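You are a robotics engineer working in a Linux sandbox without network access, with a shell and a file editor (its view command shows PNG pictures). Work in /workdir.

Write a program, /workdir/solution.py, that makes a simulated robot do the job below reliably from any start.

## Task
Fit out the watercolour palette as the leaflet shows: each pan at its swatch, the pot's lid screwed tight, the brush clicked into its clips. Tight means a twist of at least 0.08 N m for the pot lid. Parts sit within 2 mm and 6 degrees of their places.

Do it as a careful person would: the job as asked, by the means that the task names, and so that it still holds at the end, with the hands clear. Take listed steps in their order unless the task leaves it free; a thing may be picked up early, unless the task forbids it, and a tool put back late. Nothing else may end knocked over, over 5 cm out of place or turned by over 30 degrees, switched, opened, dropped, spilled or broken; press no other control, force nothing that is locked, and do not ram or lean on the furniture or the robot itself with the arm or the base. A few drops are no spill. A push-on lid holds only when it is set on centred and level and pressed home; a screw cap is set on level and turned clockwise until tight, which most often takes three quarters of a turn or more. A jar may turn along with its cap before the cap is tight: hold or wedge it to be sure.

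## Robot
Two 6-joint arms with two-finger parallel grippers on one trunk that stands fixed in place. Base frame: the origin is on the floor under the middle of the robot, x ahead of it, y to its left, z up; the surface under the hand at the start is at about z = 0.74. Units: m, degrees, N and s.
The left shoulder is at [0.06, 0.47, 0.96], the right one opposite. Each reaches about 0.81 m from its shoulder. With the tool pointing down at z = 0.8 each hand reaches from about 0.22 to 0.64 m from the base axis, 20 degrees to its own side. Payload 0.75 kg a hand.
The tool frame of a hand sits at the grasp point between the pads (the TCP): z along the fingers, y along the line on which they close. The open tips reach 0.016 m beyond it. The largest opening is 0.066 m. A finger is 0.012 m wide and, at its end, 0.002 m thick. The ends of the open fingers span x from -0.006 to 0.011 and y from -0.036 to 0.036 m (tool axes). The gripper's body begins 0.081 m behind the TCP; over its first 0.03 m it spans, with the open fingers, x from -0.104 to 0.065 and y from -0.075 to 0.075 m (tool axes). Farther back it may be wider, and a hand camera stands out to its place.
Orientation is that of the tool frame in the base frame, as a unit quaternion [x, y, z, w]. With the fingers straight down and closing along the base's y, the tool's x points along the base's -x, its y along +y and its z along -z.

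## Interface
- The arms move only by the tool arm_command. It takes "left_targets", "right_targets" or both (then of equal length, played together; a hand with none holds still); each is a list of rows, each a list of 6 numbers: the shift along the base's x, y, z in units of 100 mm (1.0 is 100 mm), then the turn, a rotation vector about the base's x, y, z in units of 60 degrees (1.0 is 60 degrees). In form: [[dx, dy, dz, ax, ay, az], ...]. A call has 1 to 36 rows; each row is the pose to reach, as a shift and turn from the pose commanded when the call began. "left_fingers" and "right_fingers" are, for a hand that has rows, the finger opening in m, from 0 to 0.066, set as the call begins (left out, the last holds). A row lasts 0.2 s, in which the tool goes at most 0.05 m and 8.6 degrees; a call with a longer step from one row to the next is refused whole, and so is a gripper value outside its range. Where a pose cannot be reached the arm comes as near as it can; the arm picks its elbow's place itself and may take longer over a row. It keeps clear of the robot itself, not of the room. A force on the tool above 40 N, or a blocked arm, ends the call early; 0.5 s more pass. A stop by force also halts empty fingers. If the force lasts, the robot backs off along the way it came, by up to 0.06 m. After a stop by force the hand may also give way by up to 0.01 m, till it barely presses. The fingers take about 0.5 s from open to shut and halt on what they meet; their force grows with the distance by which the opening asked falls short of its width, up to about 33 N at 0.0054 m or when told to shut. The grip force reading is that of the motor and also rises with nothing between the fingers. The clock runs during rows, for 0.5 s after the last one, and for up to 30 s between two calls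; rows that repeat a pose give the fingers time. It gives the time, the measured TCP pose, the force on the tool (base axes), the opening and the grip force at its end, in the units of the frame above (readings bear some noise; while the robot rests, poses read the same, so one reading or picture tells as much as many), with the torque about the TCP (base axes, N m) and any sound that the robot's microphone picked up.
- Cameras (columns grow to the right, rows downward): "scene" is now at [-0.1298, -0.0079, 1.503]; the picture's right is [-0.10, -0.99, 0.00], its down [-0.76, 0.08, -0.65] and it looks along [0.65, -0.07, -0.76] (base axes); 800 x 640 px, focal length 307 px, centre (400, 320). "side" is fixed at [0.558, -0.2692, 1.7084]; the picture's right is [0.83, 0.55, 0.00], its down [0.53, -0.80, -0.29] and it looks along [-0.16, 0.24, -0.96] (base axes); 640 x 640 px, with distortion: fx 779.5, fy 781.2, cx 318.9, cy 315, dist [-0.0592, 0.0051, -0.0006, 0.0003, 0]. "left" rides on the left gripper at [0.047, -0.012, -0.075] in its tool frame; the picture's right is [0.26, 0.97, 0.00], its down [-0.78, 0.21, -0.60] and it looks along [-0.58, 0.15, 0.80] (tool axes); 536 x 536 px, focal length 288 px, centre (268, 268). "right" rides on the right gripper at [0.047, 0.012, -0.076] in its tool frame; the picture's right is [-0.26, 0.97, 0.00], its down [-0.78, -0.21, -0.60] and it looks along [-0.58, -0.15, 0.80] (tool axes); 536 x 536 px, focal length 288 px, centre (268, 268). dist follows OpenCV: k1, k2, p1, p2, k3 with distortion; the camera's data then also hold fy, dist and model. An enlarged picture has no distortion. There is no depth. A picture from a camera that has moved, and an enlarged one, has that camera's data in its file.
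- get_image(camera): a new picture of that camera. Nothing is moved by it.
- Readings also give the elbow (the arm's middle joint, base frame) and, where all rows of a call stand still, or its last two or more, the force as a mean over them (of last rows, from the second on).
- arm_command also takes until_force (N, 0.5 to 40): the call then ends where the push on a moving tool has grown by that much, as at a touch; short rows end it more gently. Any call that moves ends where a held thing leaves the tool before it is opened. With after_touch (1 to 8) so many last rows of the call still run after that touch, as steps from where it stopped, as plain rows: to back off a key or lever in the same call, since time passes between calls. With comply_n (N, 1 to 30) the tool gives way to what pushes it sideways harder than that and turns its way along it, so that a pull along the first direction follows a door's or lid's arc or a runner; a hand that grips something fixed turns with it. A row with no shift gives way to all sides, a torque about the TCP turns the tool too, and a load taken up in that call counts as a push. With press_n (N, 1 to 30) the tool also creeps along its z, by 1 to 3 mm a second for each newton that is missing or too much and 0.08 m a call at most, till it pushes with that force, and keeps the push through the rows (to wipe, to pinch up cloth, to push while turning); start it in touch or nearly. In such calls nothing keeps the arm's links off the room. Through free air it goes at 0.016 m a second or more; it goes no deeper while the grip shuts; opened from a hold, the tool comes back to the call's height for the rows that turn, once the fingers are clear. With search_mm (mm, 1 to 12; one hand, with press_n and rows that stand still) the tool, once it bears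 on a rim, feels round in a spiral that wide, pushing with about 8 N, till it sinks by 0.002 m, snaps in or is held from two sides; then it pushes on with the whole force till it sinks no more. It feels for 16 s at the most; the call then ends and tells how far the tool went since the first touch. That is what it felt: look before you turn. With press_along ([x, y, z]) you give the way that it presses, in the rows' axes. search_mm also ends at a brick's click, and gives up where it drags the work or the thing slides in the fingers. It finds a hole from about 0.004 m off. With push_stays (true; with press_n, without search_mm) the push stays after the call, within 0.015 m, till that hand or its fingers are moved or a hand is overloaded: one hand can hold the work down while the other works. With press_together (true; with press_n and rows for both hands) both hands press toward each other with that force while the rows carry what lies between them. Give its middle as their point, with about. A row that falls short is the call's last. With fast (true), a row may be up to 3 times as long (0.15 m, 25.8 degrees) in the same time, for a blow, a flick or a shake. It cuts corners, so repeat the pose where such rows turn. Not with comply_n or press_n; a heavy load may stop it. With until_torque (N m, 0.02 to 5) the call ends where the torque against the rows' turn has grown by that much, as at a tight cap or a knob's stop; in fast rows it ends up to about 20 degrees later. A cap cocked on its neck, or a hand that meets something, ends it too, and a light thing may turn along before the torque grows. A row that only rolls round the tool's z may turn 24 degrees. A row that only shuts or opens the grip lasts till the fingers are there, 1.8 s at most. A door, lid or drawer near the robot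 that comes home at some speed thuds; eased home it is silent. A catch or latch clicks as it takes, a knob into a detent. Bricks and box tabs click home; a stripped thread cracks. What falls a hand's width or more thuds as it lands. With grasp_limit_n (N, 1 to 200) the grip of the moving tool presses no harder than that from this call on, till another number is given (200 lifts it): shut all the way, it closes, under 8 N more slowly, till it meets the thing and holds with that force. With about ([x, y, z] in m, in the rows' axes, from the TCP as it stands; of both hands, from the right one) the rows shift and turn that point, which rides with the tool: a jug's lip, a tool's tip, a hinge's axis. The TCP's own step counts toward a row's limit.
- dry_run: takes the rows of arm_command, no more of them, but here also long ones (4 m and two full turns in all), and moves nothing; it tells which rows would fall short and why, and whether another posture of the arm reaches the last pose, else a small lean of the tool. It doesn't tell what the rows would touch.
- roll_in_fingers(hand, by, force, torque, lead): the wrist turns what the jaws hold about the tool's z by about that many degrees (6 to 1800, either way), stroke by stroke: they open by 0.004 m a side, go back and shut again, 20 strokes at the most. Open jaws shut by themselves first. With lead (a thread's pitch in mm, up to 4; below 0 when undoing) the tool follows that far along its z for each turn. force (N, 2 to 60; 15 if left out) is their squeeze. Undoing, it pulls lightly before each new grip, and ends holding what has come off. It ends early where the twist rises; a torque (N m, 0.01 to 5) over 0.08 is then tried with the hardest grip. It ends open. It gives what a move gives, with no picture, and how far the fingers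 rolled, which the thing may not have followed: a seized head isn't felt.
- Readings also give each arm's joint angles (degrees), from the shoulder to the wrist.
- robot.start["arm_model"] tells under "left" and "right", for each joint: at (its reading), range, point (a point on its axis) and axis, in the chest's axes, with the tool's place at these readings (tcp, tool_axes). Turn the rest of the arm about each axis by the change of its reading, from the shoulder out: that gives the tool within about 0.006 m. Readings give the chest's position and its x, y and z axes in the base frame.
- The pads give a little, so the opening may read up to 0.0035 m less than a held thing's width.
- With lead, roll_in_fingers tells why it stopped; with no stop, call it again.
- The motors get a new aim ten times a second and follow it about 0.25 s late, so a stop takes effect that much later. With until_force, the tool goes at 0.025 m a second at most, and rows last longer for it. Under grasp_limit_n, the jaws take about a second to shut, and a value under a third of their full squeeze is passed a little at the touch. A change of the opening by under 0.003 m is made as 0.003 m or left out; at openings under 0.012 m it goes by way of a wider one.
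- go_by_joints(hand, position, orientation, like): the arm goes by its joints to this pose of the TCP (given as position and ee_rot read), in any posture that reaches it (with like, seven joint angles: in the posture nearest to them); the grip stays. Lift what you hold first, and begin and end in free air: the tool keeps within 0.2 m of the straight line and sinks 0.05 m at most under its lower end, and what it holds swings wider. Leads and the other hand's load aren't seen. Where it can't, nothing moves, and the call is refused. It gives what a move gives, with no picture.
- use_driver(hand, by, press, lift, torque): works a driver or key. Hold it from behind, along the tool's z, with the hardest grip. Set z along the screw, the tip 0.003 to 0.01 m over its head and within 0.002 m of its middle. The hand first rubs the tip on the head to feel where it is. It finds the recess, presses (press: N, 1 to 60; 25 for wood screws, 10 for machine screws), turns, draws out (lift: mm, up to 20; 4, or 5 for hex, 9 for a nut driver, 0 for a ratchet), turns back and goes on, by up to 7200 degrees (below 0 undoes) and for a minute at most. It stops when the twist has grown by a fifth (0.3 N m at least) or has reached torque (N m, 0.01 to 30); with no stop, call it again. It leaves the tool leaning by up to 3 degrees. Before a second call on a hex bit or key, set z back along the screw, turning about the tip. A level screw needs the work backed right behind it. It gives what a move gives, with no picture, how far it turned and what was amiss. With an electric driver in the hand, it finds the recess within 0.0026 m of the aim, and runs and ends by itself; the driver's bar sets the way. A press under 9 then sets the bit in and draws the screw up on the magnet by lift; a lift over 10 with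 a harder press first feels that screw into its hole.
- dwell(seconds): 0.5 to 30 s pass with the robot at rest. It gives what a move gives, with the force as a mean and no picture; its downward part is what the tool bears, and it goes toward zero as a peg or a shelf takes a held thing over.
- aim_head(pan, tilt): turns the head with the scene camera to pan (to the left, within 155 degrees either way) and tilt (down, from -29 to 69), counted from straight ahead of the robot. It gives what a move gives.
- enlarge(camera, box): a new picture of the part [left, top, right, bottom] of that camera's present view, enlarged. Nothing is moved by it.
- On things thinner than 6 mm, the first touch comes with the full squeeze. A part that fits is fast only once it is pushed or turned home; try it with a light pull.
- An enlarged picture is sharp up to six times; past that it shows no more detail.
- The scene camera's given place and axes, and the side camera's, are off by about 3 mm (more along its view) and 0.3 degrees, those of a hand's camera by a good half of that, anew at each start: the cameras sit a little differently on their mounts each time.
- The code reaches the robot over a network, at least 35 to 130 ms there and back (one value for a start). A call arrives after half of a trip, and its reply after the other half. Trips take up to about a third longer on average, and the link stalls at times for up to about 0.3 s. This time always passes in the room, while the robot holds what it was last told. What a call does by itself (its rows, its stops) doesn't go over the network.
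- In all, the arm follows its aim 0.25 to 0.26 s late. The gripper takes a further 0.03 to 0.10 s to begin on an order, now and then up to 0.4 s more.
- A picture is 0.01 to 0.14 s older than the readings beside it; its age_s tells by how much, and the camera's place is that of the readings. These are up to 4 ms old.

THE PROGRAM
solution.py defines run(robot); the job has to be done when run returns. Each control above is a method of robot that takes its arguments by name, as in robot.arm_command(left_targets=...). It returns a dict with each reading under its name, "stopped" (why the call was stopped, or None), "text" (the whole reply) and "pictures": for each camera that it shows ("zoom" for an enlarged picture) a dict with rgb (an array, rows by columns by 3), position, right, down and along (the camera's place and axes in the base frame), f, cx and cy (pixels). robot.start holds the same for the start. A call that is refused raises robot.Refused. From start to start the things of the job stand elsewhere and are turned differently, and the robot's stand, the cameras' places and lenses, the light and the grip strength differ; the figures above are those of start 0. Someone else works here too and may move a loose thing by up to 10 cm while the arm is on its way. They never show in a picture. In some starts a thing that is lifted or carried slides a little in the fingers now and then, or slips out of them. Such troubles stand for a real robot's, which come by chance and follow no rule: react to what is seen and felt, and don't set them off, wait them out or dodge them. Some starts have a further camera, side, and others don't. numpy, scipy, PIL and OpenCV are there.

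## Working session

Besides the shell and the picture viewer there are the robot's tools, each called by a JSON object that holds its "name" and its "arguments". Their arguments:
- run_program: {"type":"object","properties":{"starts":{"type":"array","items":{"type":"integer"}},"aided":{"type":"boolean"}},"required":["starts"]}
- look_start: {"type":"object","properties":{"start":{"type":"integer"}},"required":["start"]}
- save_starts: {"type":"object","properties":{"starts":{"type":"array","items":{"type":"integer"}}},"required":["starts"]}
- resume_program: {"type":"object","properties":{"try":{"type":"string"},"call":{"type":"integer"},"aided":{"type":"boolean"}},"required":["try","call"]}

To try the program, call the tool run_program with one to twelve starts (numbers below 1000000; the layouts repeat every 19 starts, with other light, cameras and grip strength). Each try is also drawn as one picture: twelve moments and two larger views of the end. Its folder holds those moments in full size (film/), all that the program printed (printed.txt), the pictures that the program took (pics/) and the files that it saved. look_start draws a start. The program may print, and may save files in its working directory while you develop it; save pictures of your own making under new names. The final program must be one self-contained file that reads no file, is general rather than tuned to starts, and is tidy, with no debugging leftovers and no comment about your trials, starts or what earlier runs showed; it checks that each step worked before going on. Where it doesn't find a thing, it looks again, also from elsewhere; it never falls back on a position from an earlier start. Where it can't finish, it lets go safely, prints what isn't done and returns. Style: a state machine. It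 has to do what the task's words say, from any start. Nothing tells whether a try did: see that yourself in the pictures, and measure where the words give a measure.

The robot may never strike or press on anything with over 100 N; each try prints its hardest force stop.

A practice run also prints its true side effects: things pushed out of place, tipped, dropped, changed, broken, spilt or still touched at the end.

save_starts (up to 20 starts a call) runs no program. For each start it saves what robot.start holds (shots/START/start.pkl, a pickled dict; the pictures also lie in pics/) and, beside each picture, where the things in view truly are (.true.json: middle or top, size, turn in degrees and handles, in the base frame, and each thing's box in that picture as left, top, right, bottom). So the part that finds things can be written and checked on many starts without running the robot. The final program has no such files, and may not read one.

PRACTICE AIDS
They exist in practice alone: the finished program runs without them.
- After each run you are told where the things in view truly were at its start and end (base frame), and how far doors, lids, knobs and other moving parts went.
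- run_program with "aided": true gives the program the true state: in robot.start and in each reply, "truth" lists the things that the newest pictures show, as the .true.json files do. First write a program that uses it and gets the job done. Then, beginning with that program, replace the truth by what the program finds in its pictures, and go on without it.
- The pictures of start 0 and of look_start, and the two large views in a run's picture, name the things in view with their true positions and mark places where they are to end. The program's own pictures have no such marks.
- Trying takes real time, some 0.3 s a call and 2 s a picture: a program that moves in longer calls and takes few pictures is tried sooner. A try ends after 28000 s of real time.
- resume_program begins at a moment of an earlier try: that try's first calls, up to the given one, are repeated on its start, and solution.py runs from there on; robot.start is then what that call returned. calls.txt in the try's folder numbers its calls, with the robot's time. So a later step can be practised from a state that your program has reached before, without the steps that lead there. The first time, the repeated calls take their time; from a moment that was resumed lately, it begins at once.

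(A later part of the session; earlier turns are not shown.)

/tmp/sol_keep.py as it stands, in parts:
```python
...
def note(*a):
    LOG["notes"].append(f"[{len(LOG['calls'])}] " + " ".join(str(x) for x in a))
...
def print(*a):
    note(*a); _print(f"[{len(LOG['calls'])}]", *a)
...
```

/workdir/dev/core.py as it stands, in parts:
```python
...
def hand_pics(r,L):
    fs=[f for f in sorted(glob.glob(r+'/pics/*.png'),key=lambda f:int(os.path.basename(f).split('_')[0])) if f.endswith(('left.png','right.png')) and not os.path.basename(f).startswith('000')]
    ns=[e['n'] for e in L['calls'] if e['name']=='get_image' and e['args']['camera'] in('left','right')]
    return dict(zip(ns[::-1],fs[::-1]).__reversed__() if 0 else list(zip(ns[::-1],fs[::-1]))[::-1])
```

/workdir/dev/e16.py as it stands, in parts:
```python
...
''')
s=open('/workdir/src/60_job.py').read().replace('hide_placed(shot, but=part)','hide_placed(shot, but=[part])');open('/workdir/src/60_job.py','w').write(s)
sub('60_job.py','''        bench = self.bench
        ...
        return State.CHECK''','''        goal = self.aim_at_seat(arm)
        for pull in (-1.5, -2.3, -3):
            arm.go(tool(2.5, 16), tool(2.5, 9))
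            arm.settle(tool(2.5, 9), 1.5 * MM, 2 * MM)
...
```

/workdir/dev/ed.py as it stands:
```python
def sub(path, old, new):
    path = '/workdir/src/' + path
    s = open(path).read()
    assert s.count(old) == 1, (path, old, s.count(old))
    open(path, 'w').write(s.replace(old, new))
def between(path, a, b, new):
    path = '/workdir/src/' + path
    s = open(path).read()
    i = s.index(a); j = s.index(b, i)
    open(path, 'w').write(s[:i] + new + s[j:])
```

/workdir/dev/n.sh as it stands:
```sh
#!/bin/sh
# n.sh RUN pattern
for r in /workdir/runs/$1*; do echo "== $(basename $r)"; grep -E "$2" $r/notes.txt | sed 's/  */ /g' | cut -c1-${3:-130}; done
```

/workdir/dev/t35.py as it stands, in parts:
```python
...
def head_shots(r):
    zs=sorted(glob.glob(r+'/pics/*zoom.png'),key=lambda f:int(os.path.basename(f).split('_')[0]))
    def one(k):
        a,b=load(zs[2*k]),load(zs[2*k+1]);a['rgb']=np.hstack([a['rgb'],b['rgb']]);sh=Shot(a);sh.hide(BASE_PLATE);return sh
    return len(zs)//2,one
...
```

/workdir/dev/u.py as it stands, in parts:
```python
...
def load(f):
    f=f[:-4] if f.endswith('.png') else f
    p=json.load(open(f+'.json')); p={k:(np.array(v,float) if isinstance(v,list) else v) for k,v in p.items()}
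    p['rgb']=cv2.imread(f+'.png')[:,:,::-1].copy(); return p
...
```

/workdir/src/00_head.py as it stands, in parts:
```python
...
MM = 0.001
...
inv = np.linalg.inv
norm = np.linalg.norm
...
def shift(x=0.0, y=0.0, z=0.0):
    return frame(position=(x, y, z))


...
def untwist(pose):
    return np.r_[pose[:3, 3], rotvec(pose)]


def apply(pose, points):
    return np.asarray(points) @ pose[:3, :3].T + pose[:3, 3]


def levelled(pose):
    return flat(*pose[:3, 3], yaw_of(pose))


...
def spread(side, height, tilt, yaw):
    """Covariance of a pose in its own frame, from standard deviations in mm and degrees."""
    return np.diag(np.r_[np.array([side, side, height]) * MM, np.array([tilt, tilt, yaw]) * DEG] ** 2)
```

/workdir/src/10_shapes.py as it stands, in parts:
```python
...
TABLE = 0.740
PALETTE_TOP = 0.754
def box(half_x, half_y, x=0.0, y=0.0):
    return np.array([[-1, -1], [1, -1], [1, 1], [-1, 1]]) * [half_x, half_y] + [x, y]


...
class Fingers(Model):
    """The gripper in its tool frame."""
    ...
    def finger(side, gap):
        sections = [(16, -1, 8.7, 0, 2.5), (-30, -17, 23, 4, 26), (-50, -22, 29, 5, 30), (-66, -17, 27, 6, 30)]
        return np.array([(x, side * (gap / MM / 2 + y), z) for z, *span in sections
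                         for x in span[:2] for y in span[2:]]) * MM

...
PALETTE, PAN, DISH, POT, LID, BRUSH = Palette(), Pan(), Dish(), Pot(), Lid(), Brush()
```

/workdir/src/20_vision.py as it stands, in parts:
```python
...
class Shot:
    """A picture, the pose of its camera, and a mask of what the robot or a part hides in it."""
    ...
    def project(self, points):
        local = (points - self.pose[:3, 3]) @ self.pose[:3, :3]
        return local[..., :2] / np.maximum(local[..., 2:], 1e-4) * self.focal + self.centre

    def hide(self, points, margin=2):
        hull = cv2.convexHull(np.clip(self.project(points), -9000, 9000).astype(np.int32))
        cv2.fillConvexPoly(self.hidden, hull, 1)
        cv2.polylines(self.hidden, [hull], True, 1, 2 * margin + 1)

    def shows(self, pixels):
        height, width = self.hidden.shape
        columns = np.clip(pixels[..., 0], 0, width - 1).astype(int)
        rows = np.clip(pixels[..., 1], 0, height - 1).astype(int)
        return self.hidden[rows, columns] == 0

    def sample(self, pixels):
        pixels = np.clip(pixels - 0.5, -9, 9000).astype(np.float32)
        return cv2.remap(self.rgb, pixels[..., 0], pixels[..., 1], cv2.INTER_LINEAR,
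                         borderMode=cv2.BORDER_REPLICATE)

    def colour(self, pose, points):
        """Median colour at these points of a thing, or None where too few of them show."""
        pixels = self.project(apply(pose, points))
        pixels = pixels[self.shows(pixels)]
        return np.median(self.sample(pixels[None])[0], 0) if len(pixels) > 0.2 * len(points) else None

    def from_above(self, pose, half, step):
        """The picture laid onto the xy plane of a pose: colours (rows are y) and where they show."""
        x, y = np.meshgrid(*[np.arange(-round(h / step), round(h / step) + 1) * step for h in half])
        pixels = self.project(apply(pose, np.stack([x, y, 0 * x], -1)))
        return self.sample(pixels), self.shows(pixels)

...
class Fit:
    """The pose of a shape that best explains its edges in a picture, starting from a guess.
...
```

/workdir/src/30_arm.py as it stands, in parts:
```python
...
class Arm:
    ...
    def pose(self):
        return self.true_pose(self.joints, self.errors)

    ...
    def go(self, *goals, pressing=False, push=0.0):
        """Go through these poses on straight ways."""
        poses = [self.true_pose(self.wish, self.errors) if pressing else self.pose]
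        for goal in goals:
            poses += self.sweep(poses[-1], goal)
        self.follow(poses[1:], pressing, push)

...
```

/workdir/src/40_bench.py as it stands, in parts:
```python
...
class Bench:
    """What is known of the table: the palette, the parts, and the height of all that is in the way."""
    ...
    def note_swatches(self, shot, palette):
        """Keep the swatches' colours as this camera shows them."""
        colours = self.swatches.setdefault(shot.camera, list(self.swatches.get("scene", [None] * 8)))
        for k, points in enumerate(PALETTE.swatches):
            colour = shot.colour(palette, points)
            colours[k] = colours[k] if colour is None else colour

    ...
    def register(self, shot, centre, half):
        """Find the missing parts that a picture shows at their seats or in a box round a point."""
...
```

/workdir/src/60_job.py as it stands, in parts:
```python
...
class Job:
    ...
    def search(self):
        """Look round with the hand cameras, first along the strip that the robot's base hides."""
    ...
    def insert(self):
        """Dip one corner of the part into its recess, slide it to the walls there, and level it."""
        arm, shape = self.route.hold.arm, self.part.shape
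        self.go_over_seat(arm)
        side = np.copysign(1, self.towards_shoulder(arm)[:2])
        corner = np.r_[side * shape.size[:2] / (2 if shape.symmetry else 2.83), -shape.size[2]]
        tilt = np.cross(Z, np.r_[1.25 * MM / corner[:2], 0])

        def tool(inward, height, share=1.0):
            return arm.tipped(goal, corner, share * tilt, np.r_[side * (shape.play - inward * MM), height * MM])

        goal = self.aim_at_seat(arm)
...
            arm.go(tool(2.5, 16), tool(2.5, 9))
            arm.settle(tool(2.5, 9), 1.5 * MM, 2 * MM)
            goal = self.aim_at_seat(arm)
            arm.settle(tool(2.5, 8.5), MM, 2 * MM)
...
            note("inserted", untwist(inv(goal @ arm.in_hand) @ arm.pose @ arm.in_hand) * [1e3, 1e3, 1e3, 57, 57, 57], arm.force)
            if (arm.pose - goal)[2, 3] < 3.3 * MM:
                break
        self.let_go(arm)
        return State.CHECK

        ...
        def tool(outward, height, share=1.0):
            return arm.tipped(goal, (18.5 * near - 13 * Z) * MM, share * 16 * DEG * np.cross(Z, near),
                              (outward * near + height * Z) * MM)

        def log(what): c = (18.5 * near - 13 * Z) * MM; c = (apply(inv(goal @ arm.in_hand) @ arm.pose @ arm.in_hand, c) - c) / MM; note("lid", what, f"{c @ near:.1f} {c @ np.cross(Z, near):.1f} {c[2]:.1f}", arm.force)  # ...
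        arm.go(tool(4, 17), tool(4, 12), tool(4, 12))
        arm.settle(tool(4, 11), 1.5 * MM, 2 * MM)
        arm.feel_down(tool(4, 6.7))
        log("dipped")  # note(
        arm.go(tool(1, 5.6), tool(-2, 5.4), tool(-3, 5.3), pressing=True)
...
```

{"name": "run_program", "arguments": {"starts": [26,40], "aided": true}}

```text
start 26: the program ran to its end; ended at 223 s after 159 calls; force stops 0; side effects: none; picture: runs/032_start26/film.png
truly, at the start (base frame, m): watercolour palette middle [0.44, -0.011, 0.748], turned -95.0 degrees; paint pan middle [0.473, 0.226, 0.747], turned -168.0 degrees; paint pan middle [0.282, 0.162, 0.747], turned -78.0 degrees; paint pan middle [0.403, 0.319, 0.747], turned 100.0 degrees; paint pan middle [0.24, 0.001, 0.747], turned 142.0 degrees; paint pan middle [0.348, 0.194, 0.747], turned -114.0 degrees; paint pan middle [0.498, 0.164, 0.747], turned 178.0 degrees; paint pan middle [0.321, 0.282, 0.747], turned -176.0 degrees; paint pan middle [0.417, 0.165, 0.747], turned 63.0 degrees; mixing dish middle [0.515, -0.26, 0.748], turned 42.0 degrees; water pot middle [0.223, -0.101, 0.759], turned 33.0 degrees; pot lid middle [0.388, -0.22, 0.746], turned 150.0 degrees; travel brush middle [0.263, -0.24, 0.752], turned -79.0 degrees; brush rest middle [0.262, -0.236, 0.746], turned -79.0 degrees; mould rib middle [0.282, 0.405, 0.747], turned -90.0 degrees; mould rib middle [0.282, 0.45, 0.747], turned -90.0 degrees
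truly, at the end (base frame, m): watercolour palette middle [0.437, -0.01, 0.748], turned -94.0 degrees; paint pan middle [0.443, 0.088, 0.755], turned 86.0 degrees; paint pan middle [0.44, 0.06, 0.755], turned -95.0 degrees; paint pan middle [0.438, 0.032, 0.755], turned 85.0 degrees; paint pan middle [0.436, 0.004, 0.755], turned 86.0 degrees; paint pan middle [0.348, 0.194, 0.747], turned -114.0 degrees; paint pan middle [0.498, 0.164, 0.747], turned 178.0 degrees; paint pan middle [0.321, 0.282, 0.747], turned -176.0 degrees; paint pan middle [0.417, 0.165, 0.747], turned 63.0 degrees; mixing dish middle [0.515, -0.26, 0.748], turned 42.0 degrees; water pot middle [0.223, -0.101, 0.759], turned 33.0 degrees; pot lid middle [0.388, -0.22, 0.746], turned 150.0 degrees; travel brush middle [0.263, -0.24, 0.752], turned -79.0 degrees; mould rib middle [0.282, 0.405, 0.747], turned -90.0 degrees; mould rib middle [0.282, 0.45, 0.747], turned -90.0 degrees; mould rib middle [0.282, 0.495, 0.747], turned -90.0 degrees
[99] check: the pan 3 does not sit in its place
[159] Not done: pan 5, pan 6, pan 7, pan 8, mixing dish, pot, lid, brush

start 40: the program ran to its end; ended at 190 s after 130 calls; force stops 0; side effects: none; picture: runs/032_start40/film.png
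truly, at the start (base frame, m): watercolour palette middle [0.481, -0.067, 0.748], turned -91.0 degrees; paint pan middle [0.415, 0.199, 0.747], turned 132.0 degrees; paint pan middle [0.241, 0.087, 0.747], turned 2.0 degrees; paint pan middle [0.578, 0.167, 0.747], turned -164.0 degrees; paint pan middle [0.296, 0.136, 0.747], turned -78.0 degrees; paint pan middle [0.35, 0.28, 0.747], turned 170.0 degrees; paint pan middle [0.482, 0.237, 0.747], turned -26.0 degrees; paint pan middle [0.301, 0.23, 0.747], turned 86.0 degrees; paint pan middle [0.473, 0.144, 0.747], turned 116.0 degrees; mixing dish middle [0.549, -0.345, 0.748], turned 15.0 degrees; water pot middle [0.437, -0.245, 0.759], turned -172.0 degrees; pot lid middle [0.343, -0.316, 0.746], turned 96.0 degrees; travel brush middle [0.268, -0.143, 0.752], turned -77.0 degrees; brush rest middle [0.268, -0.139, 0.746], turned -77.0 degrees; mould rib middle [0.282, 0.355, 0.747], turned -90.0 degrees; palette leaflet middle [0.734, -0.106, 0.873], turned -94.0 degrees
truly, at the end (base frame, m): watercolour palette middle [0.478, -0.063, 0.748], turned -91.0 degrees; paint pan middle [0.477, 0.035, 0.755], turned -91.0 degrees; paint pan middle [0.477, 0.007, 0.755], turned 89.0 degrees; paint pan middle [0.476, -0.02, 0.755], turned 88.0 degrees; paint pan middle [0.476, -0.049, 0.755], turned -91.0 degrees; paint pan middle [0.35, 0.28, 0.747], turned 170.0 degrees; paint pan middle [0.482, 0.237, 0.747], turned -26.0 degrees; paint pan middle [0.301, 0.23, 0.747], turned 86.0 degrees; paint pan middle [0.473, 0.144, 0.747], turned 116.0 degrees; mixing dish middle [0.549, -0.345, 0.748], turned 15.0 degrees; water pot middle [0.437, -0.245, 0.759], turned -172.0 degrees; pot lid middle [0.343, -0.316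, 0.746], turned 96.0 degrees; travel brush middle [0.268, -0.143, 0.752], turned -77.0 degrees; mould rib middle [0.282, 0.445, 0.747], turned -90.0 degrees; mould rib middle [0.282, 0.4, 0.747], turned -90.0 degrees; mould rib middle [0.282, 0.49, 0.747], turned -90.0 degrees
[130] Not done: pan 5, pan 6, pan 7, pan 8, mixing dish, pot, lid, brush
```

```bash
cd /workdir/dev && ./n.sh 032 "step|check|plan" 150 | sed 's/^\[[0-9]*\] //; s/^step //'
```

```text
== 032_start26
plan pan 1 left lean 0 x0 cost 0.0 [482.66 224.84 753.87] 
radial [0.64 0.77]
(2.5, 8.5) read [2.3 2.2 9. 2.5 2.4] seen [2.6 2.2 8.7 2.7 2.2] pal [-0. 0. -0.4] [ 8. -8. -4.]
(2.5, 2) read [2.1 1.5 4.5 2.5 2.4] seen [3.5 1.5 2.6 3.2 2.4] pal [ 0. -0. -0.] [-2. 2. 6.]
(-1.5, 1.5) read [0.5 0.3 3.7 2.7 2.7] seen [2.2 0.2 1.8 3.8 2.7] pal [-0.1 -0. -0.2] [ 6. -6. 3.]
(-0.8, 0.5, 0.3) read [-1.4 -0.2 2.6 0.8 0.9] seen [0.2 0.1 0.7 1.9 0.8] pal [-0.2 -0.4 -0.1] [-6. 7. 2.]
(0.3, -1, 0) read [-0.7 0.7 2.8 -0.1 -0.1] seen [ 0.3 0.6 1.1 0.8 -0.4] pal [ 0.2 -0.1 0.1] [-11. 12. 6.]
check pan 1 1.00 [ 0.23 0.36 -0.03] 0.3
plan pan 2 left lean 0 x0 cost 0.0 [289.74 160.43 753.89] 
radial [0.67 0.75]
(2.5, 8.5) read [3.1 3. 9.8 2.6 2.5] seen [ 2.6 3. 10. 2.2 2.1] pal [ 0.2 -0.2 0.2] [-1. 0. 2.]
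(2.5, 2) read [2.7 2.8 3.7 2.5 2.5] seen [2.6 2.7 3.5 2.4 2.3] pal [-0. -0. 0.3] [-1. 1. 2.]
(-1.5, 1.5) read [0.4 0. 1. 2.7 2.7] seen [0.7 0.4 1.1 2.6 2.5] pal [-0.3 -0.3 0.3] [ 4. -4. -2.]
(-0.8, 0.5, 0.3) read [-0.3 -0.2 3.7 0.8 1. ] seen [0.3 0.7 3.7 0.8 0.7] pal [-0.6 -0.8 0.3] [-7. 8. 1.]
(0.3, -1, 0) read [ 0.6 0.3 4.6 0. -0. ] seen [ 1.3 1.2 4.7 -0.1 -0.1] pal [-0.9 -0.8 0.1] [-11. 13. 5.]
check pan 2 1.00 [ 0.08 -0.33 0.44] 1.2
plan pan 3 left lean 10 x0 cost 0.1 [411.83 318.59 753.54] 
radial [0.69 0.72]
(2.5, 8.5) read [3.1 3.2 8.6 2.5 2.6] seen [3. 3.3 8.5 2.6 2.5] pal [ 0.1 -0.1 0.2] [ 8. -10. -4.]
(2.5, 2) read [1.7 2.1 2.8 2.4 2.4] seen [1.8 2.2 3. 2.5 2.3] pal [-0.1 -0.2 0. ] [-5. 4. 2.]
(-1.5, 1.5) read [ 0.1 -0.2 2.2 2.6 2.8] seen [0.4 0.2 2.3 2.6 2.7] pal [-0.4 -0.3 0.1] [ 3. -3. -3.]
(-0.8, 0.5, 0.3) read [-1. 0.8 5.1 0.9 0.9] seen [-0.3 1.2 5.1 1.1 0.8] pal [-0.6 -0.2 0.2] [-7. 9. 2.]
(0.3, -1, 0) read [0.9 2.5 4.8 0.2 0.2] seen [1.4 3.3 4.9 0.2 0.1] pal [-0.6 -0.6 0.2] [-8. 8. 3.]
check pan 3 0.99 [-0.27 1.71 0.86] 7.1
check: the pan 3 does not sit in its place
plan pan 3 left lean 10 x0 cost 0.1 [448.8 29.08 762.54] 
radial [0.69 0.72]
(2.5, 8.5) read [2.9 3.3 9. 2.4 2.7] seen [3.2 3.8 9.2 2.6 3.2] pal [-0.3 -0.3 -0.9] [ 2. -1. -6.]
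(2.5, 2) read [4.9 4.3 5.5 2.7 2.9] seen [4.7 4.2 4.7 2.8 3.4] pal [0.3 0.3 0.4] [-4. 5. 2.]
(-1.5, 1.5) read [ 0. -0.2 1.6 2.6 2.7] seen [0.8 0.3 0.7 3.5 2.6] pal [-0.2 -0.4 0.5] [ 5. -5. -3.]
(-0.8, 0.5, 0.3) read [-0.9 -0.7 3.7 0.9 0.9] seen [0.4 0. 3. 1.8 0.8] pal [-0.8 -0.5 0.2] [-9. 9. 2.]
(0.3, -1, 0) read [-0.1 -0.3 4. 0.1 0.1] seen [ 1.2 0.7 3.2 1. -0. ] pal [-0.9 -0.9 0.2] [-11. 12. 4.]
check pan 3 1.00 [-0.21 -0.35 0.21] 0.5
plan pan 4 right lean 20 x0 cost 0.4 [247.13 -0.17 753.55] 
radial [0.82 0.57]
(2.5, 8.5) read [2.4 2.8 8.1 2.4 2.6] seen [2.4 2.8 8.1 2.4 2.7] pal [-0. 0. 0.2] [ 7. 6. -4.]
(2.5, 2) read [2.8 1.7 2.8 2.4 2.4] seen [2.6 2. 2.8 2.5 2.7] pal [-0.2 -0.2 -0. ] [-5. -4. 4.]
(-1.5, 1.5) read [0.5 0.1 0.7 2.6 2.7] seen [0.5 0.5 0.9 2.6 2.8] pal [-0. -0.3 -0.2] [ 4. 4. -2.]
(-0.8, 0.5, 0.3) read [-0.1 -0.5 1.8 0.8 0.8] seen [0.4 0.1 1.9 0.7 0.9] pal [ 0.6 -0.7 -0. ] [-7. -7. 2.]
(0.3, -1, 0) read [ 0.2 0.4 2.2 -0.1 -0.1] seen [ 0.7 0.9 2.2 -0.1 0. ] pal [ 0.5 -0.5 0.1] [-11. -12. 7.]
check pan 4 1.00 [-0.28 0.24 0.51] 1.6
== 032_start40
plan pan 1 left lean 20 x0 cost 0.5 [422.81 197.7 753.48] 
radial [0.7 0.72]
(2.5, 8.5) read [2. 1.6 7.3 2.4 2.2] seen [1.9 1.7 7.3 2.4 2.3] pal [ 0.2 -0.3 0.4] [ 5. -4. -4.]
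(2.5, 2) read [3.3 3.2 5.2 2.5 2.7] seen [3.3 3. 5.1 2.5 2.8] pal [-0.1 0.4 0.2] [-0. 0. 3.]
(-1.5, 1.5) read [-0.4 -0.6 1.2 2.5 2.6] seen [0.5 0.4 1. 2.4 2.7] pal [-1.1 -0.2 0.4] [ 9. -9. -2.]
(-0.8, 0.5, 0.3) read [-1. -1.2 3.2 0.7 0.8] seen [0.9 0.9 3.2 0.8 0.9] pal [-2.1 -1.1 0.2] [-9. 9. 4.]
(0.3, -1, 0) read [-1.2 -0.9 0.8 -0.2 0. ] seen [ 0.6 0.9 0.8 -0. 0.1] pal [-1.9 -1. -0.1] [-12. 11. 4.]
check pan 1 1.00 [0.33 0.17 0.72] 1.5
plan pan 2 left lean 27 x0 cost 0.9 [249.4 84.66 753.48] 
radial [0.72 0.69]
(2.5, 8.5) read [2.7 3.1 8.7 2.5 2.6] seen [2.9 3.2 8.7 2.4 2.7] pal [-0.3 -0. 0.2] [ 8. -6. -3.]
(2.5, 2) read [2.6 3.2 4.6 2.5 2.5] seen [2.7 3.2 4.4 2.4 2.6] pal [-0.2 0.2 0.2] [-7. 5. 3.]
(-1.5, 1.5) read [0.1 0.3 0.3 2.6 2.7] seen [0.6 0.5 0.2 2.7 2.9] pal [-0.4 -0. 0. ] [ 12. -10. -3.]
(-0.8, 0.5, 0.3) read [-1.9 -0.8 1.9 0.7 0.9] seen [-0. 0.5 1.9 0.6 1. ] pal [-2. -0.8 0.1] [-10. 8. 2.]
(0.3, -1, 0) read [-1.3 -0.7 0.7 -0.1 -0.2] seen [ 0.4 0.8 1. -0.1 -0.1] pal [-1.9 -1.1 -0.1] [-11. 11. 4.]
check pan 2 1.00 [0.18 0.21 0.67] 1.4
plan pan 3 left lean 33 x0 cost 1.5 [587.43 166.11 753.6 ] 
radial [0.75 0.66]
(2.5, 8.5) read [1.7 2. 7.4 2.3 2.7] seen [1.8 2.2 7.5 2.3 2.8] pal [-0.2 -0.1 -0.1] [ 5. -5. -1.]
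(2.5, 2) read [3.1 3.3 5.7 2.5 2.6] seen [3.1 3.3 5.5 2.6 2.8] pal [ 0. 0.1 -0. ] [-5. 4. 3.]
(-1.5, 1.5) read [0.3 0.2 0.9 2.5 2.7] seen [0.6 0.4 0.8 2.8 2.9] pal [-0.1 -0.1 -0.1] [ 1. -2. -2.]
(-0.8, 0.5, 0.3) read [-0.7 -0.1 3. 0.6 1. ] seen [0.2 0.3 2.7 1. 1.3] pal [-0.7 -0.3 0. ] [-10. 8. 2.]
(0.3, -1, 0) read [-0.1 0.3 1.2 0. 0.1] seen [0.9 0.8 1.1 0.5 0.2] pal [-0.7 -0.5 -0.2] [-11. 10. 4.]
check pan 3 1.00 [-0.09 0.16 0.37] 1.4
plan pan 4 right lean 27 x0 cost 1.3 [304.11 133.83 753.8 ] 
radial [0.71 0.7 ]
(2.5, 8.5) read [2.2 2.6 7.7 2.4 2.4] seen [2. 2.6 7.9 2.2 2.2] pal [-0.1 -0.1 0.1] [-1. -1. -2.]
(2.5, 2) read [2.4 4.3 4.4 2.5 2.8] seen [2.2 4.3 4.7 2.3 2.7] pal [-0. -0. -0.] [-6. -4. 2.]
(-1.5, 1.5) read [0. 0.4 1.9 2.5 2.7] seen [0.6 0.6 1.3 3.2 3.1] pal [0.2 0.1 0.1] [ 4. 3. -1.]
(-0.8, 0.5, 0.3) read [-0.8 0.4 1.8 0.7 0.9] seen [-0.1 0.8 1.8 0.8 1.2] pal [ 0.6 -0.3 -0.1] [-6. -5. 2.]
(0.3, -1, 0) read [-0.3 0.7 2.3 -0.1 -0.1] seen [0.8 1. 2.1 0.6 0.2] pal [ 0.8 -0.2 -0.3] [-11. -9. 5.]
check pan 4 1.00 [0.18 0.23 0.68] 1.7
```

```bash
cd /workdir/dev && cat > e17.py <<'E'
from ed import *
sub('60_job.py','        for pull in (-1.5, -2.3, -3):\n','        for _ in range(2):\n')
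between('60_job.py','            arm.go(tool(2.5, 5), tool(2.5, 2)','            if (arm.pose - goal)[2, 3] < 3.3','''            arm.go(tool(2.5, 5), tool(2.5, 2), tool(2.5, 2), tool(0.5, 2), tool(-1.5, 2), tool(-1.5, 1),
                   tool(-1.2, -1, 0.6), tool(-0.6, -2.5, 0.3), tool(0, -3.5, 0), tool(0.3, -3.5, 0), pressing=True)
            note("inserted", untwist(inv(goal @ arm.in_hand) @ arm.pose @ arm.in_hand) * [1e3, 1e3, 1e3, 57, 57, 57], arm.force)
''')
E
python3 e17.py; cat > t49.py <<'E'
from t35 import *
import re
def ringpts(hx,hy,n=10):
    c=box(hx,hy);return np.vstack([np.c_[np.linspace(a,b,n,endpoint=False),np.zeros(n)] for a,b in zip(c,np.roll(c,-1,0))])*MM
def feats(sh,T):
    def samp(P):
        px=sh.project(apply(T,P));px=px[sh.shows(px)];return sh.sample(px[None])[0] if len(px) else np.full((1,3),np.nan)
    return dict(paint=np.median(samp(PAN.face),0),rim=samp(ringpts(11.2,17.2)),ring=samp(np.vstack([ringpts(12+d,18+d)-[0,0,.0135] for d in(14,20,26)])),d=norm(sh.pose[:3,3]-T[:3,3]))
D=[]
for r in sorted(glob.glob('/workdir/runs/02[059]*')+glob.glob('/workdir/runs/031*')):
    L=pickle.load(open(r+'/log.pkl','rb'));P=hand_pics(r,L);n,one=head_shots(r);sh=one(0);b=Bench()
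    fs=search(sh,PALETTE,(0.44,-0.06,PALETTE_TOP),(.25,.4),3)
    if not fs: continue
    b.palette=levelled(fs[0].pose);b.note_swatches(sh,b.palette)
    im,shown=sh.from_above(shift(.4,0,TABLE),(.15,.3),.004)
    rec=dict(run=os.path.basename(r),sw=np.array(b.swatches['scene']),card=sh.colour(b.palette,PALETTE.face),table=np.median(im[shown],0),head={},hand=[])
    s=int(r.split('start')[1]);tp=[]
    for e in L['calls'][:8]:
        th=e['res'].get('truth') or [];th=th['things'] if isinstance(th,dict) else th
        x=[t for t in th if t['name']=='paint pan']
        if len(x)==8: tp=x;break
    b.register(sh,b.MIDDLE,(.26,.48));sh=one(0)
    for k,p in enumerate(b.pans):
        if p.pose is not None: rec['head'][k]=feats(sh,p.pose)
    ids={int(m.group(1)):int(m.group(2)) for m in(re.match(r'\[(\d+)\] paint (\d)',l) for l in L['notes']) if m}
    first={}
    for f in L['fits']:
        if f['fn']=='see_part' and f['shape']=='Pan' and f['n'] in ids and f['n'] in P and f['support']>.8:
            k=ids[f['n']]
            if 'start41' in r and k in(1,6):
                if f['n']>530: continue
                k=1 if f['pose'][0,3]>.3 else 6
            h=Shot(load(P[f['n']]),f['cam']);h.hidden=np.unpackbits(f['hidden'])[:h.hidden.size].reshape(h.hidden.shape)
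            rec['hand'].append((k,'near',f['n'],f['pose'][2,3]>.758,feats(h,f['pose'])));first.setdefault(k,(f['n'],f['pose']))
    mounts={}
    for f in L['fits']:
        if f['n'] in P and f['shape']!='type': h=L['calls'][f['n']-1]['args']['camera'];mounts[h]=inv(L['calls'][f['n']-1]['arms'][h]['pose'])@f['cam']
    cnt=0
    for n,fn in P.items():
        e=L['calls'][n-1];h=e['args']['camera']
        if e['state']!='search' or h not in mounts or cnt>12: continue
        cnt+=1;a=e['arms'][h];hs=Shot(load(fn),a['pose']@mounts[h])
        for s in(-1,1): hs.hide(apply(a['pose'],Fingers.finger(s,.066)))
        for k,(n0,T) in first.items():
            if n0>n:
                f=Fit(hs,PAN,T,spread(3,1,.5,4),(5,3,2,1.5,1.5))
                if f.support>.7 and f.seen>.5: rec['hand'].append((k,'far',n,False,feats(hs,f.pose)))
    D.append(rec)
pickle.dump(D,open('/tmp/paint.pkl','wb'));print(len(D),sum(len(r['hand']) for r in D),sum(x[1]=='far' for r in D for x in r['hand']))
for r in D[::4]: print(r['run'],r['card'].round(),r['table'].round(),r['sw'][[0,1,2,6]].round().tolist(),[r['head'][k]['paint'].round().tolist() for k in(0,1,6) if k in r['head']])
E
python3 t49.py
```

```text
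30 762 106
020_start0 [231. 220. 202.] [111. 118. 124.] [[227.0, 192.0, 46.0], [221.0, 115.0, 37.0], [195.0, 49.0, 40.0], [118.0, 68.0, 43.0]] [[225.0, 187.0, 43.0], [215.0, 110.0, 38.0], [99.0, 62.0, 43.0]]
025_start27 [170. 169. 169.] [ 98. 107. 117.] [[170.0, 165.0, 79.0], [170.0, 108.0, 57.0], [163.0, 49.0, 45.0], [104.0, 63.0, 45.0]] [[169.0, 161.0, 69.0], [168.0, 99.0, 49.0]]
029_start26 [254. 254. 249.] [151. 156. 157.] [[254.0, 247.0, 64.0], [255.0, 150.0, 50.0], [254.0, 65.0, 51.0], [159.0, 91.0, 56.0]] [[254.0, 239.0, 59.0], [255.0, 140.0, 54.0], [148.0, 89.0, 58.0]]
029_start33 [255. 254. 236.] [133. 142. 148.] [[255.0, 226.0, 66.0], [252.0, 137.0, 49.0], [225.0, 59.0, 48.0], [140.0, 83.0, 52.0]] [[255.0, 225.0, 68.0], [248.0, 136.0, 58.0]]
029_start37 [253. 255. 255.] [143. 163. 180.] [[253.0, 248.0, 106.0], [253.0, 162.0, 81.0], [240.0, 73.0, 66.0], [151.0, 98.0, 70.0]] [[252.0, 243.0, 100.0], [146.0, 98.0, 74.0]]
031_start31 [255. 236. 218.] [135. 135. 140.] [[253.0, 214.0, 71.0], [249.0, 132.0, 52.0], [226.0, 57.0, 47.0], [139.0, 77.0, 49.0]] [[253.0, 212.0, 70.0], [248.0, 130.0, 54.0], [134.0, 84.0, 63.0]]
031_start41 [255. 254. 245.] [130. 142. 153.] [[255.0, 225.0, 59.0], [253.0, 136.0, 48.0], [226.0, 60.0, 51.0], [138.0, 82.0, 55.0]] [[255.0, 220.0, 57.0], [249.0, 133.0, 49.0]]
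031_start48 [241. 238. 230.] [113. 125. 142.] [[232.0, 203.0, 48.0], [226.0, 121.0, 44.0], [197.0, 52.0, 47.0], [119.0, 73.0, 51.0]] [[229.0, 198.0, 48.0], [221.0, 118.0, 48.0], [114.0, 74.0, 55.0]]
```

```bash
cd /workdir && wc -l src/*.py && cat build.sh && cat src/00_head.py src/10_shapes.py
```

```text
   81 src/00_head.py
  259 src/10_shapes.py
  212 src/20_vision.py
  304 src/30_arm.py
  166 src/40_bench.py
   99 src/50_plan.py
  537 src/60_job.py
 1658 total
#!/bin/sh
# ./build.sh final  -> clean program;  ./build.sh [extra files] -> with the practice wrapper
cd /workdir
if [ "$1" = final ]; then cat src/*.py | grep -v -E '(^ +note\(|# note\($)' > solution.py; else cat src/*.py dev/debug.py "$@" > solution.py; fi
python3 -c "import solution"
"""Fit out the watercolour palette: pans, mixing dish, pot, lid and brush, in the leaflet's order.

The head camera finds the things. Each hand camera then measures a part against the fingers and
against its place by fitting edge models to the picture, which also calibrates that arm.
Poses are 4x4 matrices in metres; shapes are written down in millimetres.
"""
import copy
import enum
import functools
import itertools

import cv2
import numpy as np
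from scipy.ndimage import gaussian_filter1d, maximum_filter
from scipy.optimize import linear_sum_assignment
from scipy.spatial.transform import Rotation

MM = 0.001
DEG = np.pi / 180
X, Y, Z = np.eye(3)
inv = np.linalg.inv
norm = np.linalg.norm


# ---------------------------------------------------------------- poses

def rot(vector):
    return cv2.Rodrigues(np.asarray(vector, float))[0]


def rotvec(matrix):
    return Rotation.from_matrix(matrix[:3, :3]).as_rotvec()


def frame(rotation=np.eye(3), position=(0, 0, 0)):
    pose = np.eye(4)
    pose[:3, :3], pose[:3, 3] = rotation, position
    return pose


def shift(x=0.0, y=0.0, z=0.0):
    return frame(position=(x, y, z))


def turn(axis, angle):
    return frame(rot(np.asarray(axis) * angle))


def flat(x, y, z, yaw):
    return frame(rot(Z * yaw), (x, y, z))


def twist(vector):
    return frame(rot(vector[3:]), vector[:3])


def untwist(pose):
    return np.r_[pose[:3, 3], rotvec(pose)]


def apply(pose, points):
    return np.asarray(points) @ pose[:3, :3].T + pose[:3, 3]


def levelled(pose):
    return flat(*pose[:3, 3], yaw_of(pose))


def yaw_of(pose):
    return np.arctan2(pose[1, 0], pose[0, 0])


def tilt_of(pose):
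    return np.arccos(np.clip(pose[2, 2], -1, 1))


def spread(side, height, tilt, yaw):
    """Covariance of a pose in its own frame, from standard deviations in mm and degrees."""
    return np.diag(np.r_[np.array([side, side, height]) * MM, np.array([tilt, tilt, yaw]) * DEG] ** 2)


# ---------------------------------------------------------------- the things

TABLE = 0.740
PALETTE_TOP = 0.754


def box(half_x, half_y, x=0.0, y=0.0):
    return np.array([[-1, -1], [1, -1], [1, 1], [-1, 1]]) * [half_x, half_y] + [x, y]


def ring(radius, corners=32, x=0.0, y=0.0):
    angles = np.arange(corners) * 2 * np.pi / corners
    return np.stack([np.cos(angles), np.sin(angles)], 1) * radius + [x, y]


def prism(corners, bottom, top):
    return np.vstack([np.c_[corners, np.full(len(corners), z)] for z in (bottom, top)]) * MM


def patch(half_x, half_y, x=0.0, y=0.0, z=0.0):
    grid = itertools.product(np.linspace(-half_x, half_x, 7), np.linspace(-half_y, half_y, 7), [0])
    return (np.array(list(grid)) + [x, y, z]) * MM


class Outline:
    """Points along edges. Sign 1: brighter on the left of the way, as seen; -1: darker; 0: either."""

    def __init__(self, spacing, eye=(0, 0, 1)):
        self.spacing, self.eye, self.rows = spacing, np.array(eye) / MM, []

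    def line(self, start, end, sign):
        start, end = np.array(start, float), np.array(end, float)
        length = norm(end - start)
        count = max(1, int(length / self.spacing - 0.5))
        offsets = (np.arange(count) - (count - 1) / 2) * self.spacing
        way = (end - start) / length
        self.rows.append(np.c_[((start + end) / 2 + offsets[:, None] * way) * MM,
                               np.tile(np.r_[way, sign], (count, 1))])
        return self

    def loop(self, corners, z, sign, facing=(-1, 1)):
        """The sides of an anticlockwise polygon whose outsides face the eye by a cosine in this range."""
        for start, end in zip(corners, np.roll(corners, -1, 0)):
            view = self.eye - np.r_[(start + end) / 2, z]
            outward = np.array([end[1] - start[1], start[0] - end[0], 0])
            if facing[0] <= view @ outward / (norm(view) * norm(outward)) <= facing[1]:
                self.line((*start, z), (*end, z), sign)
        return self

    def arrays(self):
        rows = np.vstack(self.rows)
        return rows[:, :3], rows[:, 3:6], rows[:, 6]


NEAR, FAR = (0, 1), (-1, 0)


class Model:
    """Something that is found by its edges."""

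    @staticmethod
    def tone(colours):
        """The channels in which its edges show best."""
        return colours


class Palette(Model):
    """Origin in the middle of its top face; x runs from the first swatch to the last."""
    symmetry = 1
    columns = (np.arange(8) - 3.5) * 28
    body = prism(box(120, 110), -14, 0)
    shelf, insert = prism(box(120, 110), -14, -5), prism(box(120, 96, 0, 14), -14, 0)
    recesses = [box(12.4, 18.4, x, -2) for x in columns] + [box(51, 21, -50, -54), ring(22.2, 12, 75, -58)]
    swatches = [patch(8, 10, x, 43) for x in columns]
    face = np.vstack([patch(0.5, 20, x + 14, 60) for x in columns[:-1]])

    def __init__(self):
        self.top = self.printed(Outline(3))
        for recess in self.recesses:
            self.top.loop(recess, 0, 0)

    def printed(self, outline):
        outline.loop(box(114.1, 40.1, 0, 63.95), 0.4, 1)
        for x in self.columns:
            corners = np.c_[box(11.35, 15, x, 43.75), np.full(4, 0.4)]
            for k in (3, 0, 1):
                outline.line(corners[k], corners[(k + 1) % 4], -1)
        outline.line((120, -82, 0), (120, 110, 0), 0).line((120, 110, 0), (-120, 110, 0), 0)
        return outline.line((-120, 110, 0), (-120, -82, 0), 0).line((-120, -109.6, -5.3), (120, -109.6, -5.3), 0)

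    def edges(self, eye, coarse):
        outline = self.printed(Outline(4, eye))
        if not coarse:
            for recess in self.recesses:
                outline.loop(recess, 0, -1, (-1, -0.15))
            for x in (-120, 120):
                outline.line((x, -110, -5), (x, -82, -5), 0)
            if eye[1] + 82 * MM < -0.2 * eye[2]:
                outline.line((-120, -82, 0), (120, -82, 0), 1)
        return outline.arrays()


class FilledPalette(Model):
    """The palette as it shows from over its shelf, where the pans hide most of its own edges."""

    def __init__(self, seats):
        self.seats = [seat[:3, 3] for seat in seats]

    def edges(self, eye, coarse):
        outline = Outline(2).line((-120, -82, 0), (120, -82, 0), 0).line((-120, -109.6, -5.3), (120, -109.6, -5.3), 0)
        pieces = [outline.arrays()]
        for seat in self.seats:
            points, tangents, signs = PAN.edges(eye - seat, coarse)
            pieces.append((points + seat, tangents, signs))
        return [np.concatenate(arrays) for arrays in zip(*pieces)]


class Shape(Model):
    """A part, with its origin in the middle of its top face.

    It is held across its y, at hold_x, with the fingertips so deep below its origin. variants are the
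    turns after which it is the same as before, and levels the heights at which it may lie. leeway is
    how far from its seat, sideways and in height, it may be measured and still count as seated.
    """
    heading, hold_x, squeeze = 0, 0.0, 15
    leeway = (1.8 * MM, 2 * MM)
    leans = (0, 10, -10, 20, -20, 27, -27, 33, -33, 38)

    @property
    def variants(self):
        count = self.symmetry or 24
        return [turn(Z, k * 2 * np.pi / count) for k in range(count)]


class Pan(Shape):
    symmetry = 2
    size, depth, play = np.array([24, 36, 13.5]) * MM, 8 * MM, 0.4 * MM
    levels = [TABLE + 13.5 * MM]
    body = prism(box(12, 18), -13.5, 0.5)
    face = patch(7, 13)
    top = Outline(1.5).loop(box(12, 18), 0, 1).loop(box(10.5, 16.5), 0, -1)

    def edges(self, eye, coarse):
        outline, paint = Outline(2, eye).loop(box(11.86, 17.86), 0, 1), box(10.45, 16.47)
        return outline.loop(paint, 0, -1, NEAR).loop(paint, 0.5, -1, FAR).arrays()


class Dish(Shape):
    symmetry = 2
    size, depth, play = np.array([100, 40, 16]) * MM, 10 * MM, 1 * MM
    levels = [TABLE + 16 * MM]
    body = prism(box(50, 20), -16, 0)
    face = np.vstack([patch(45, 1, 0, y) for y in (-17, 17)])

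    def __init__(self):
        self.top = self.outline(Outline(2))

    @staticmethod
    def outline(outline):
        for x in (-32, 0, 32):
            outline.loop(ring(13.45, 24, x), 0, -1)
        return outline.loop(box(50, 20), 0, 1)

    def edges(self, eye, coarse):
        return self.outline(Outline(3, eye)).arrays()


class Pot(Shape):
    symmetry = 0
    size, depth, play = np.array([41.2, 41.2, 39]) * MM, 24 * MM, 0.8 * MM
    levels = [TABLE + 39 * MM]
    body = np.vstack([prism(ring(20.6, 16), -39, -11), prism(ring(17.6, 16), -11, 0)])
    face = prism(ring(16.5), 0, 0)
    top = Outline(1.5).loop(ring(17.6, 48), 0, 0).loop(ring(15.4, 48), 0, 0)

    def edges(self, eye, coarse):
        outline = Outline(3, eye).loop(ring(17.6), 0, 0).loop(ring(15.4), 0, 0)
        return outline.loop(ring(20.6), -11, 0, (0.05, 1)).loop(ring(17.6), -9.5, 0, (0.2, 1)).arrays()


class Lid(Shape):
    symmetry = 0
    size, depth, leans = np.array([43, 43, 13]) * MM, 9 * MM, (0,)
    levels, squeeze, leeway = [TABLE + 13 * MM], 33, (2.5 * MM, 1.5 * MM)
    body = prism(ring(21.5, 16), -13, 0)
    face = patch(12, 12)
    top = Outline(1.5).loop(ring(21, 48), 0, 0)

    def edges(self, eye, coarse):
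        outline = Outline(3, eye).loop(ring(21.4), -0.7, -1, FAR).loop(ring(21.4), -12.6, -1, (0.1, 1))
        return outline.loop(ring(20.5), 0, 1, (0.1, 1)).arrays()


class Brush(Shape):
    """Origin on its axis, at the point that belongs midway between the clips; x towards the tip."""
    symmetry = 1
    size, depth, heading, hold_x = np.array([168, 9, 9]) * MM, 4 * MM, 180, 4 * MM
    variants = [turn(X, roll * DEG) for roll in (0, 10, -10, 20, -20, 30, -30, 38, -38)]
    levels, squeeze, leeway = [TABLE + 12.5 * MM, TABLE + 4.5 * MM], 33, (2.5 * MM, 4 * MM)
    body = prism(box(84, 4.5, 4), -4.5, 4.5)
    face = patch(55, 1.5, -14, 0, 3)
    ferrule, past_butt = patch(5, 1, 60, 0, 2.5), patch(4, 1, -88, 0, 2.5)

    @staticmethod
    def tone(colours):
        """Redness: wood, brass, shadows and the table all come out near zero."""
        return np.maximum(colours @ [[1], [-2.2], [1.2]], 0)

    def edges(self, eye, coarse):
        """The outline of the red handle."""
        up = np.r_[0, eye[1:]] / norm(eye[1:])
        left = np.cross(up, X)
        outline = Outline(5)
        for side in (-1, 1):
            outline.line(-80 * X + 4.4 * side * left, 52 * X + 4.4 * side * left, -side)
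        outline.spacing = 0.5
        for x, bulge, sign in ((-79.5, -up if eye[0] < -80 * MM else up, 1), (52, up, -1)):
            angles = np.linspace(0.9, -0.9, 9)
            arc = [x * X + 4.1 * (np.cos(angle) * bulge + np.sin(angle) * left) for angle in angles]
            for start, end in zip(arc, arc[1:]):
                outline.line(start, end, sign)
        return outline.arrays()


class Fingers(Model):
    """The gripper in its tool frame."""
    tip = 16 * MM
    pad = 3.8 * MM

    @staticmethod
    def finger(side, gap):
        sections = [(16, -1, 8.7, 0, 2.5), (-30, -17, 23, 4, 26), (-50, -22, 29, 5, 30), (-66, -17, 27, 6, 30)]
        return np.array([(x, side * (gap / MM / 2 + y), z) for z, *span in sections
                         for x in span[:2] for y in span[2:]]) * MM

    @staticmethod
    @functools.cache
    def hull(gap):
        """Points on the outside of the fingertips, and of the rest of the hand."""
        ends = np.stack([Fingers.finger(side, gap).reshape(4, 4, 3) for side in (-1, 1)], 1).reshape(4, 8, 3)
        tips = np.linspace(ends[0], ends[1], 16)[:8].reshape(-1, 4, 3)
        rest = np.vstack([ends[1:].reshape(-1, 3), prism(box(30, 75), -110, -81), prism(box(18, 30, 47), -100, -66),
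                          prism(box(22, 22, -82), -135, -92), prism(ring(45, 8), -220, -160)])
        return np.vstack([*tips, *(tips[:, :2] + tips[:, 2:]) / 2]), rest

    @staticmethod
    def edges(eye, coarse):
        outline = Outline(1.5)
        for side in (-1, 1):
            corners = [(-10, 35.5, -9), (-1, 33, 16), (8.66, 33, 16), (8.66, 36.05, 16), (12.8, 44.2, -4)]
            corners = np.array(corners) * [1, side, 1]
            for k in (0, 1, 3):
                outline.line(corners[k], corners[k + 1], side)
        return outline.arrays()


PALETTE, PAN, DISH, POT, LID, BRUSH = Palette(), Pan(), Dish(), Pot(), Lid(), Brush()
```

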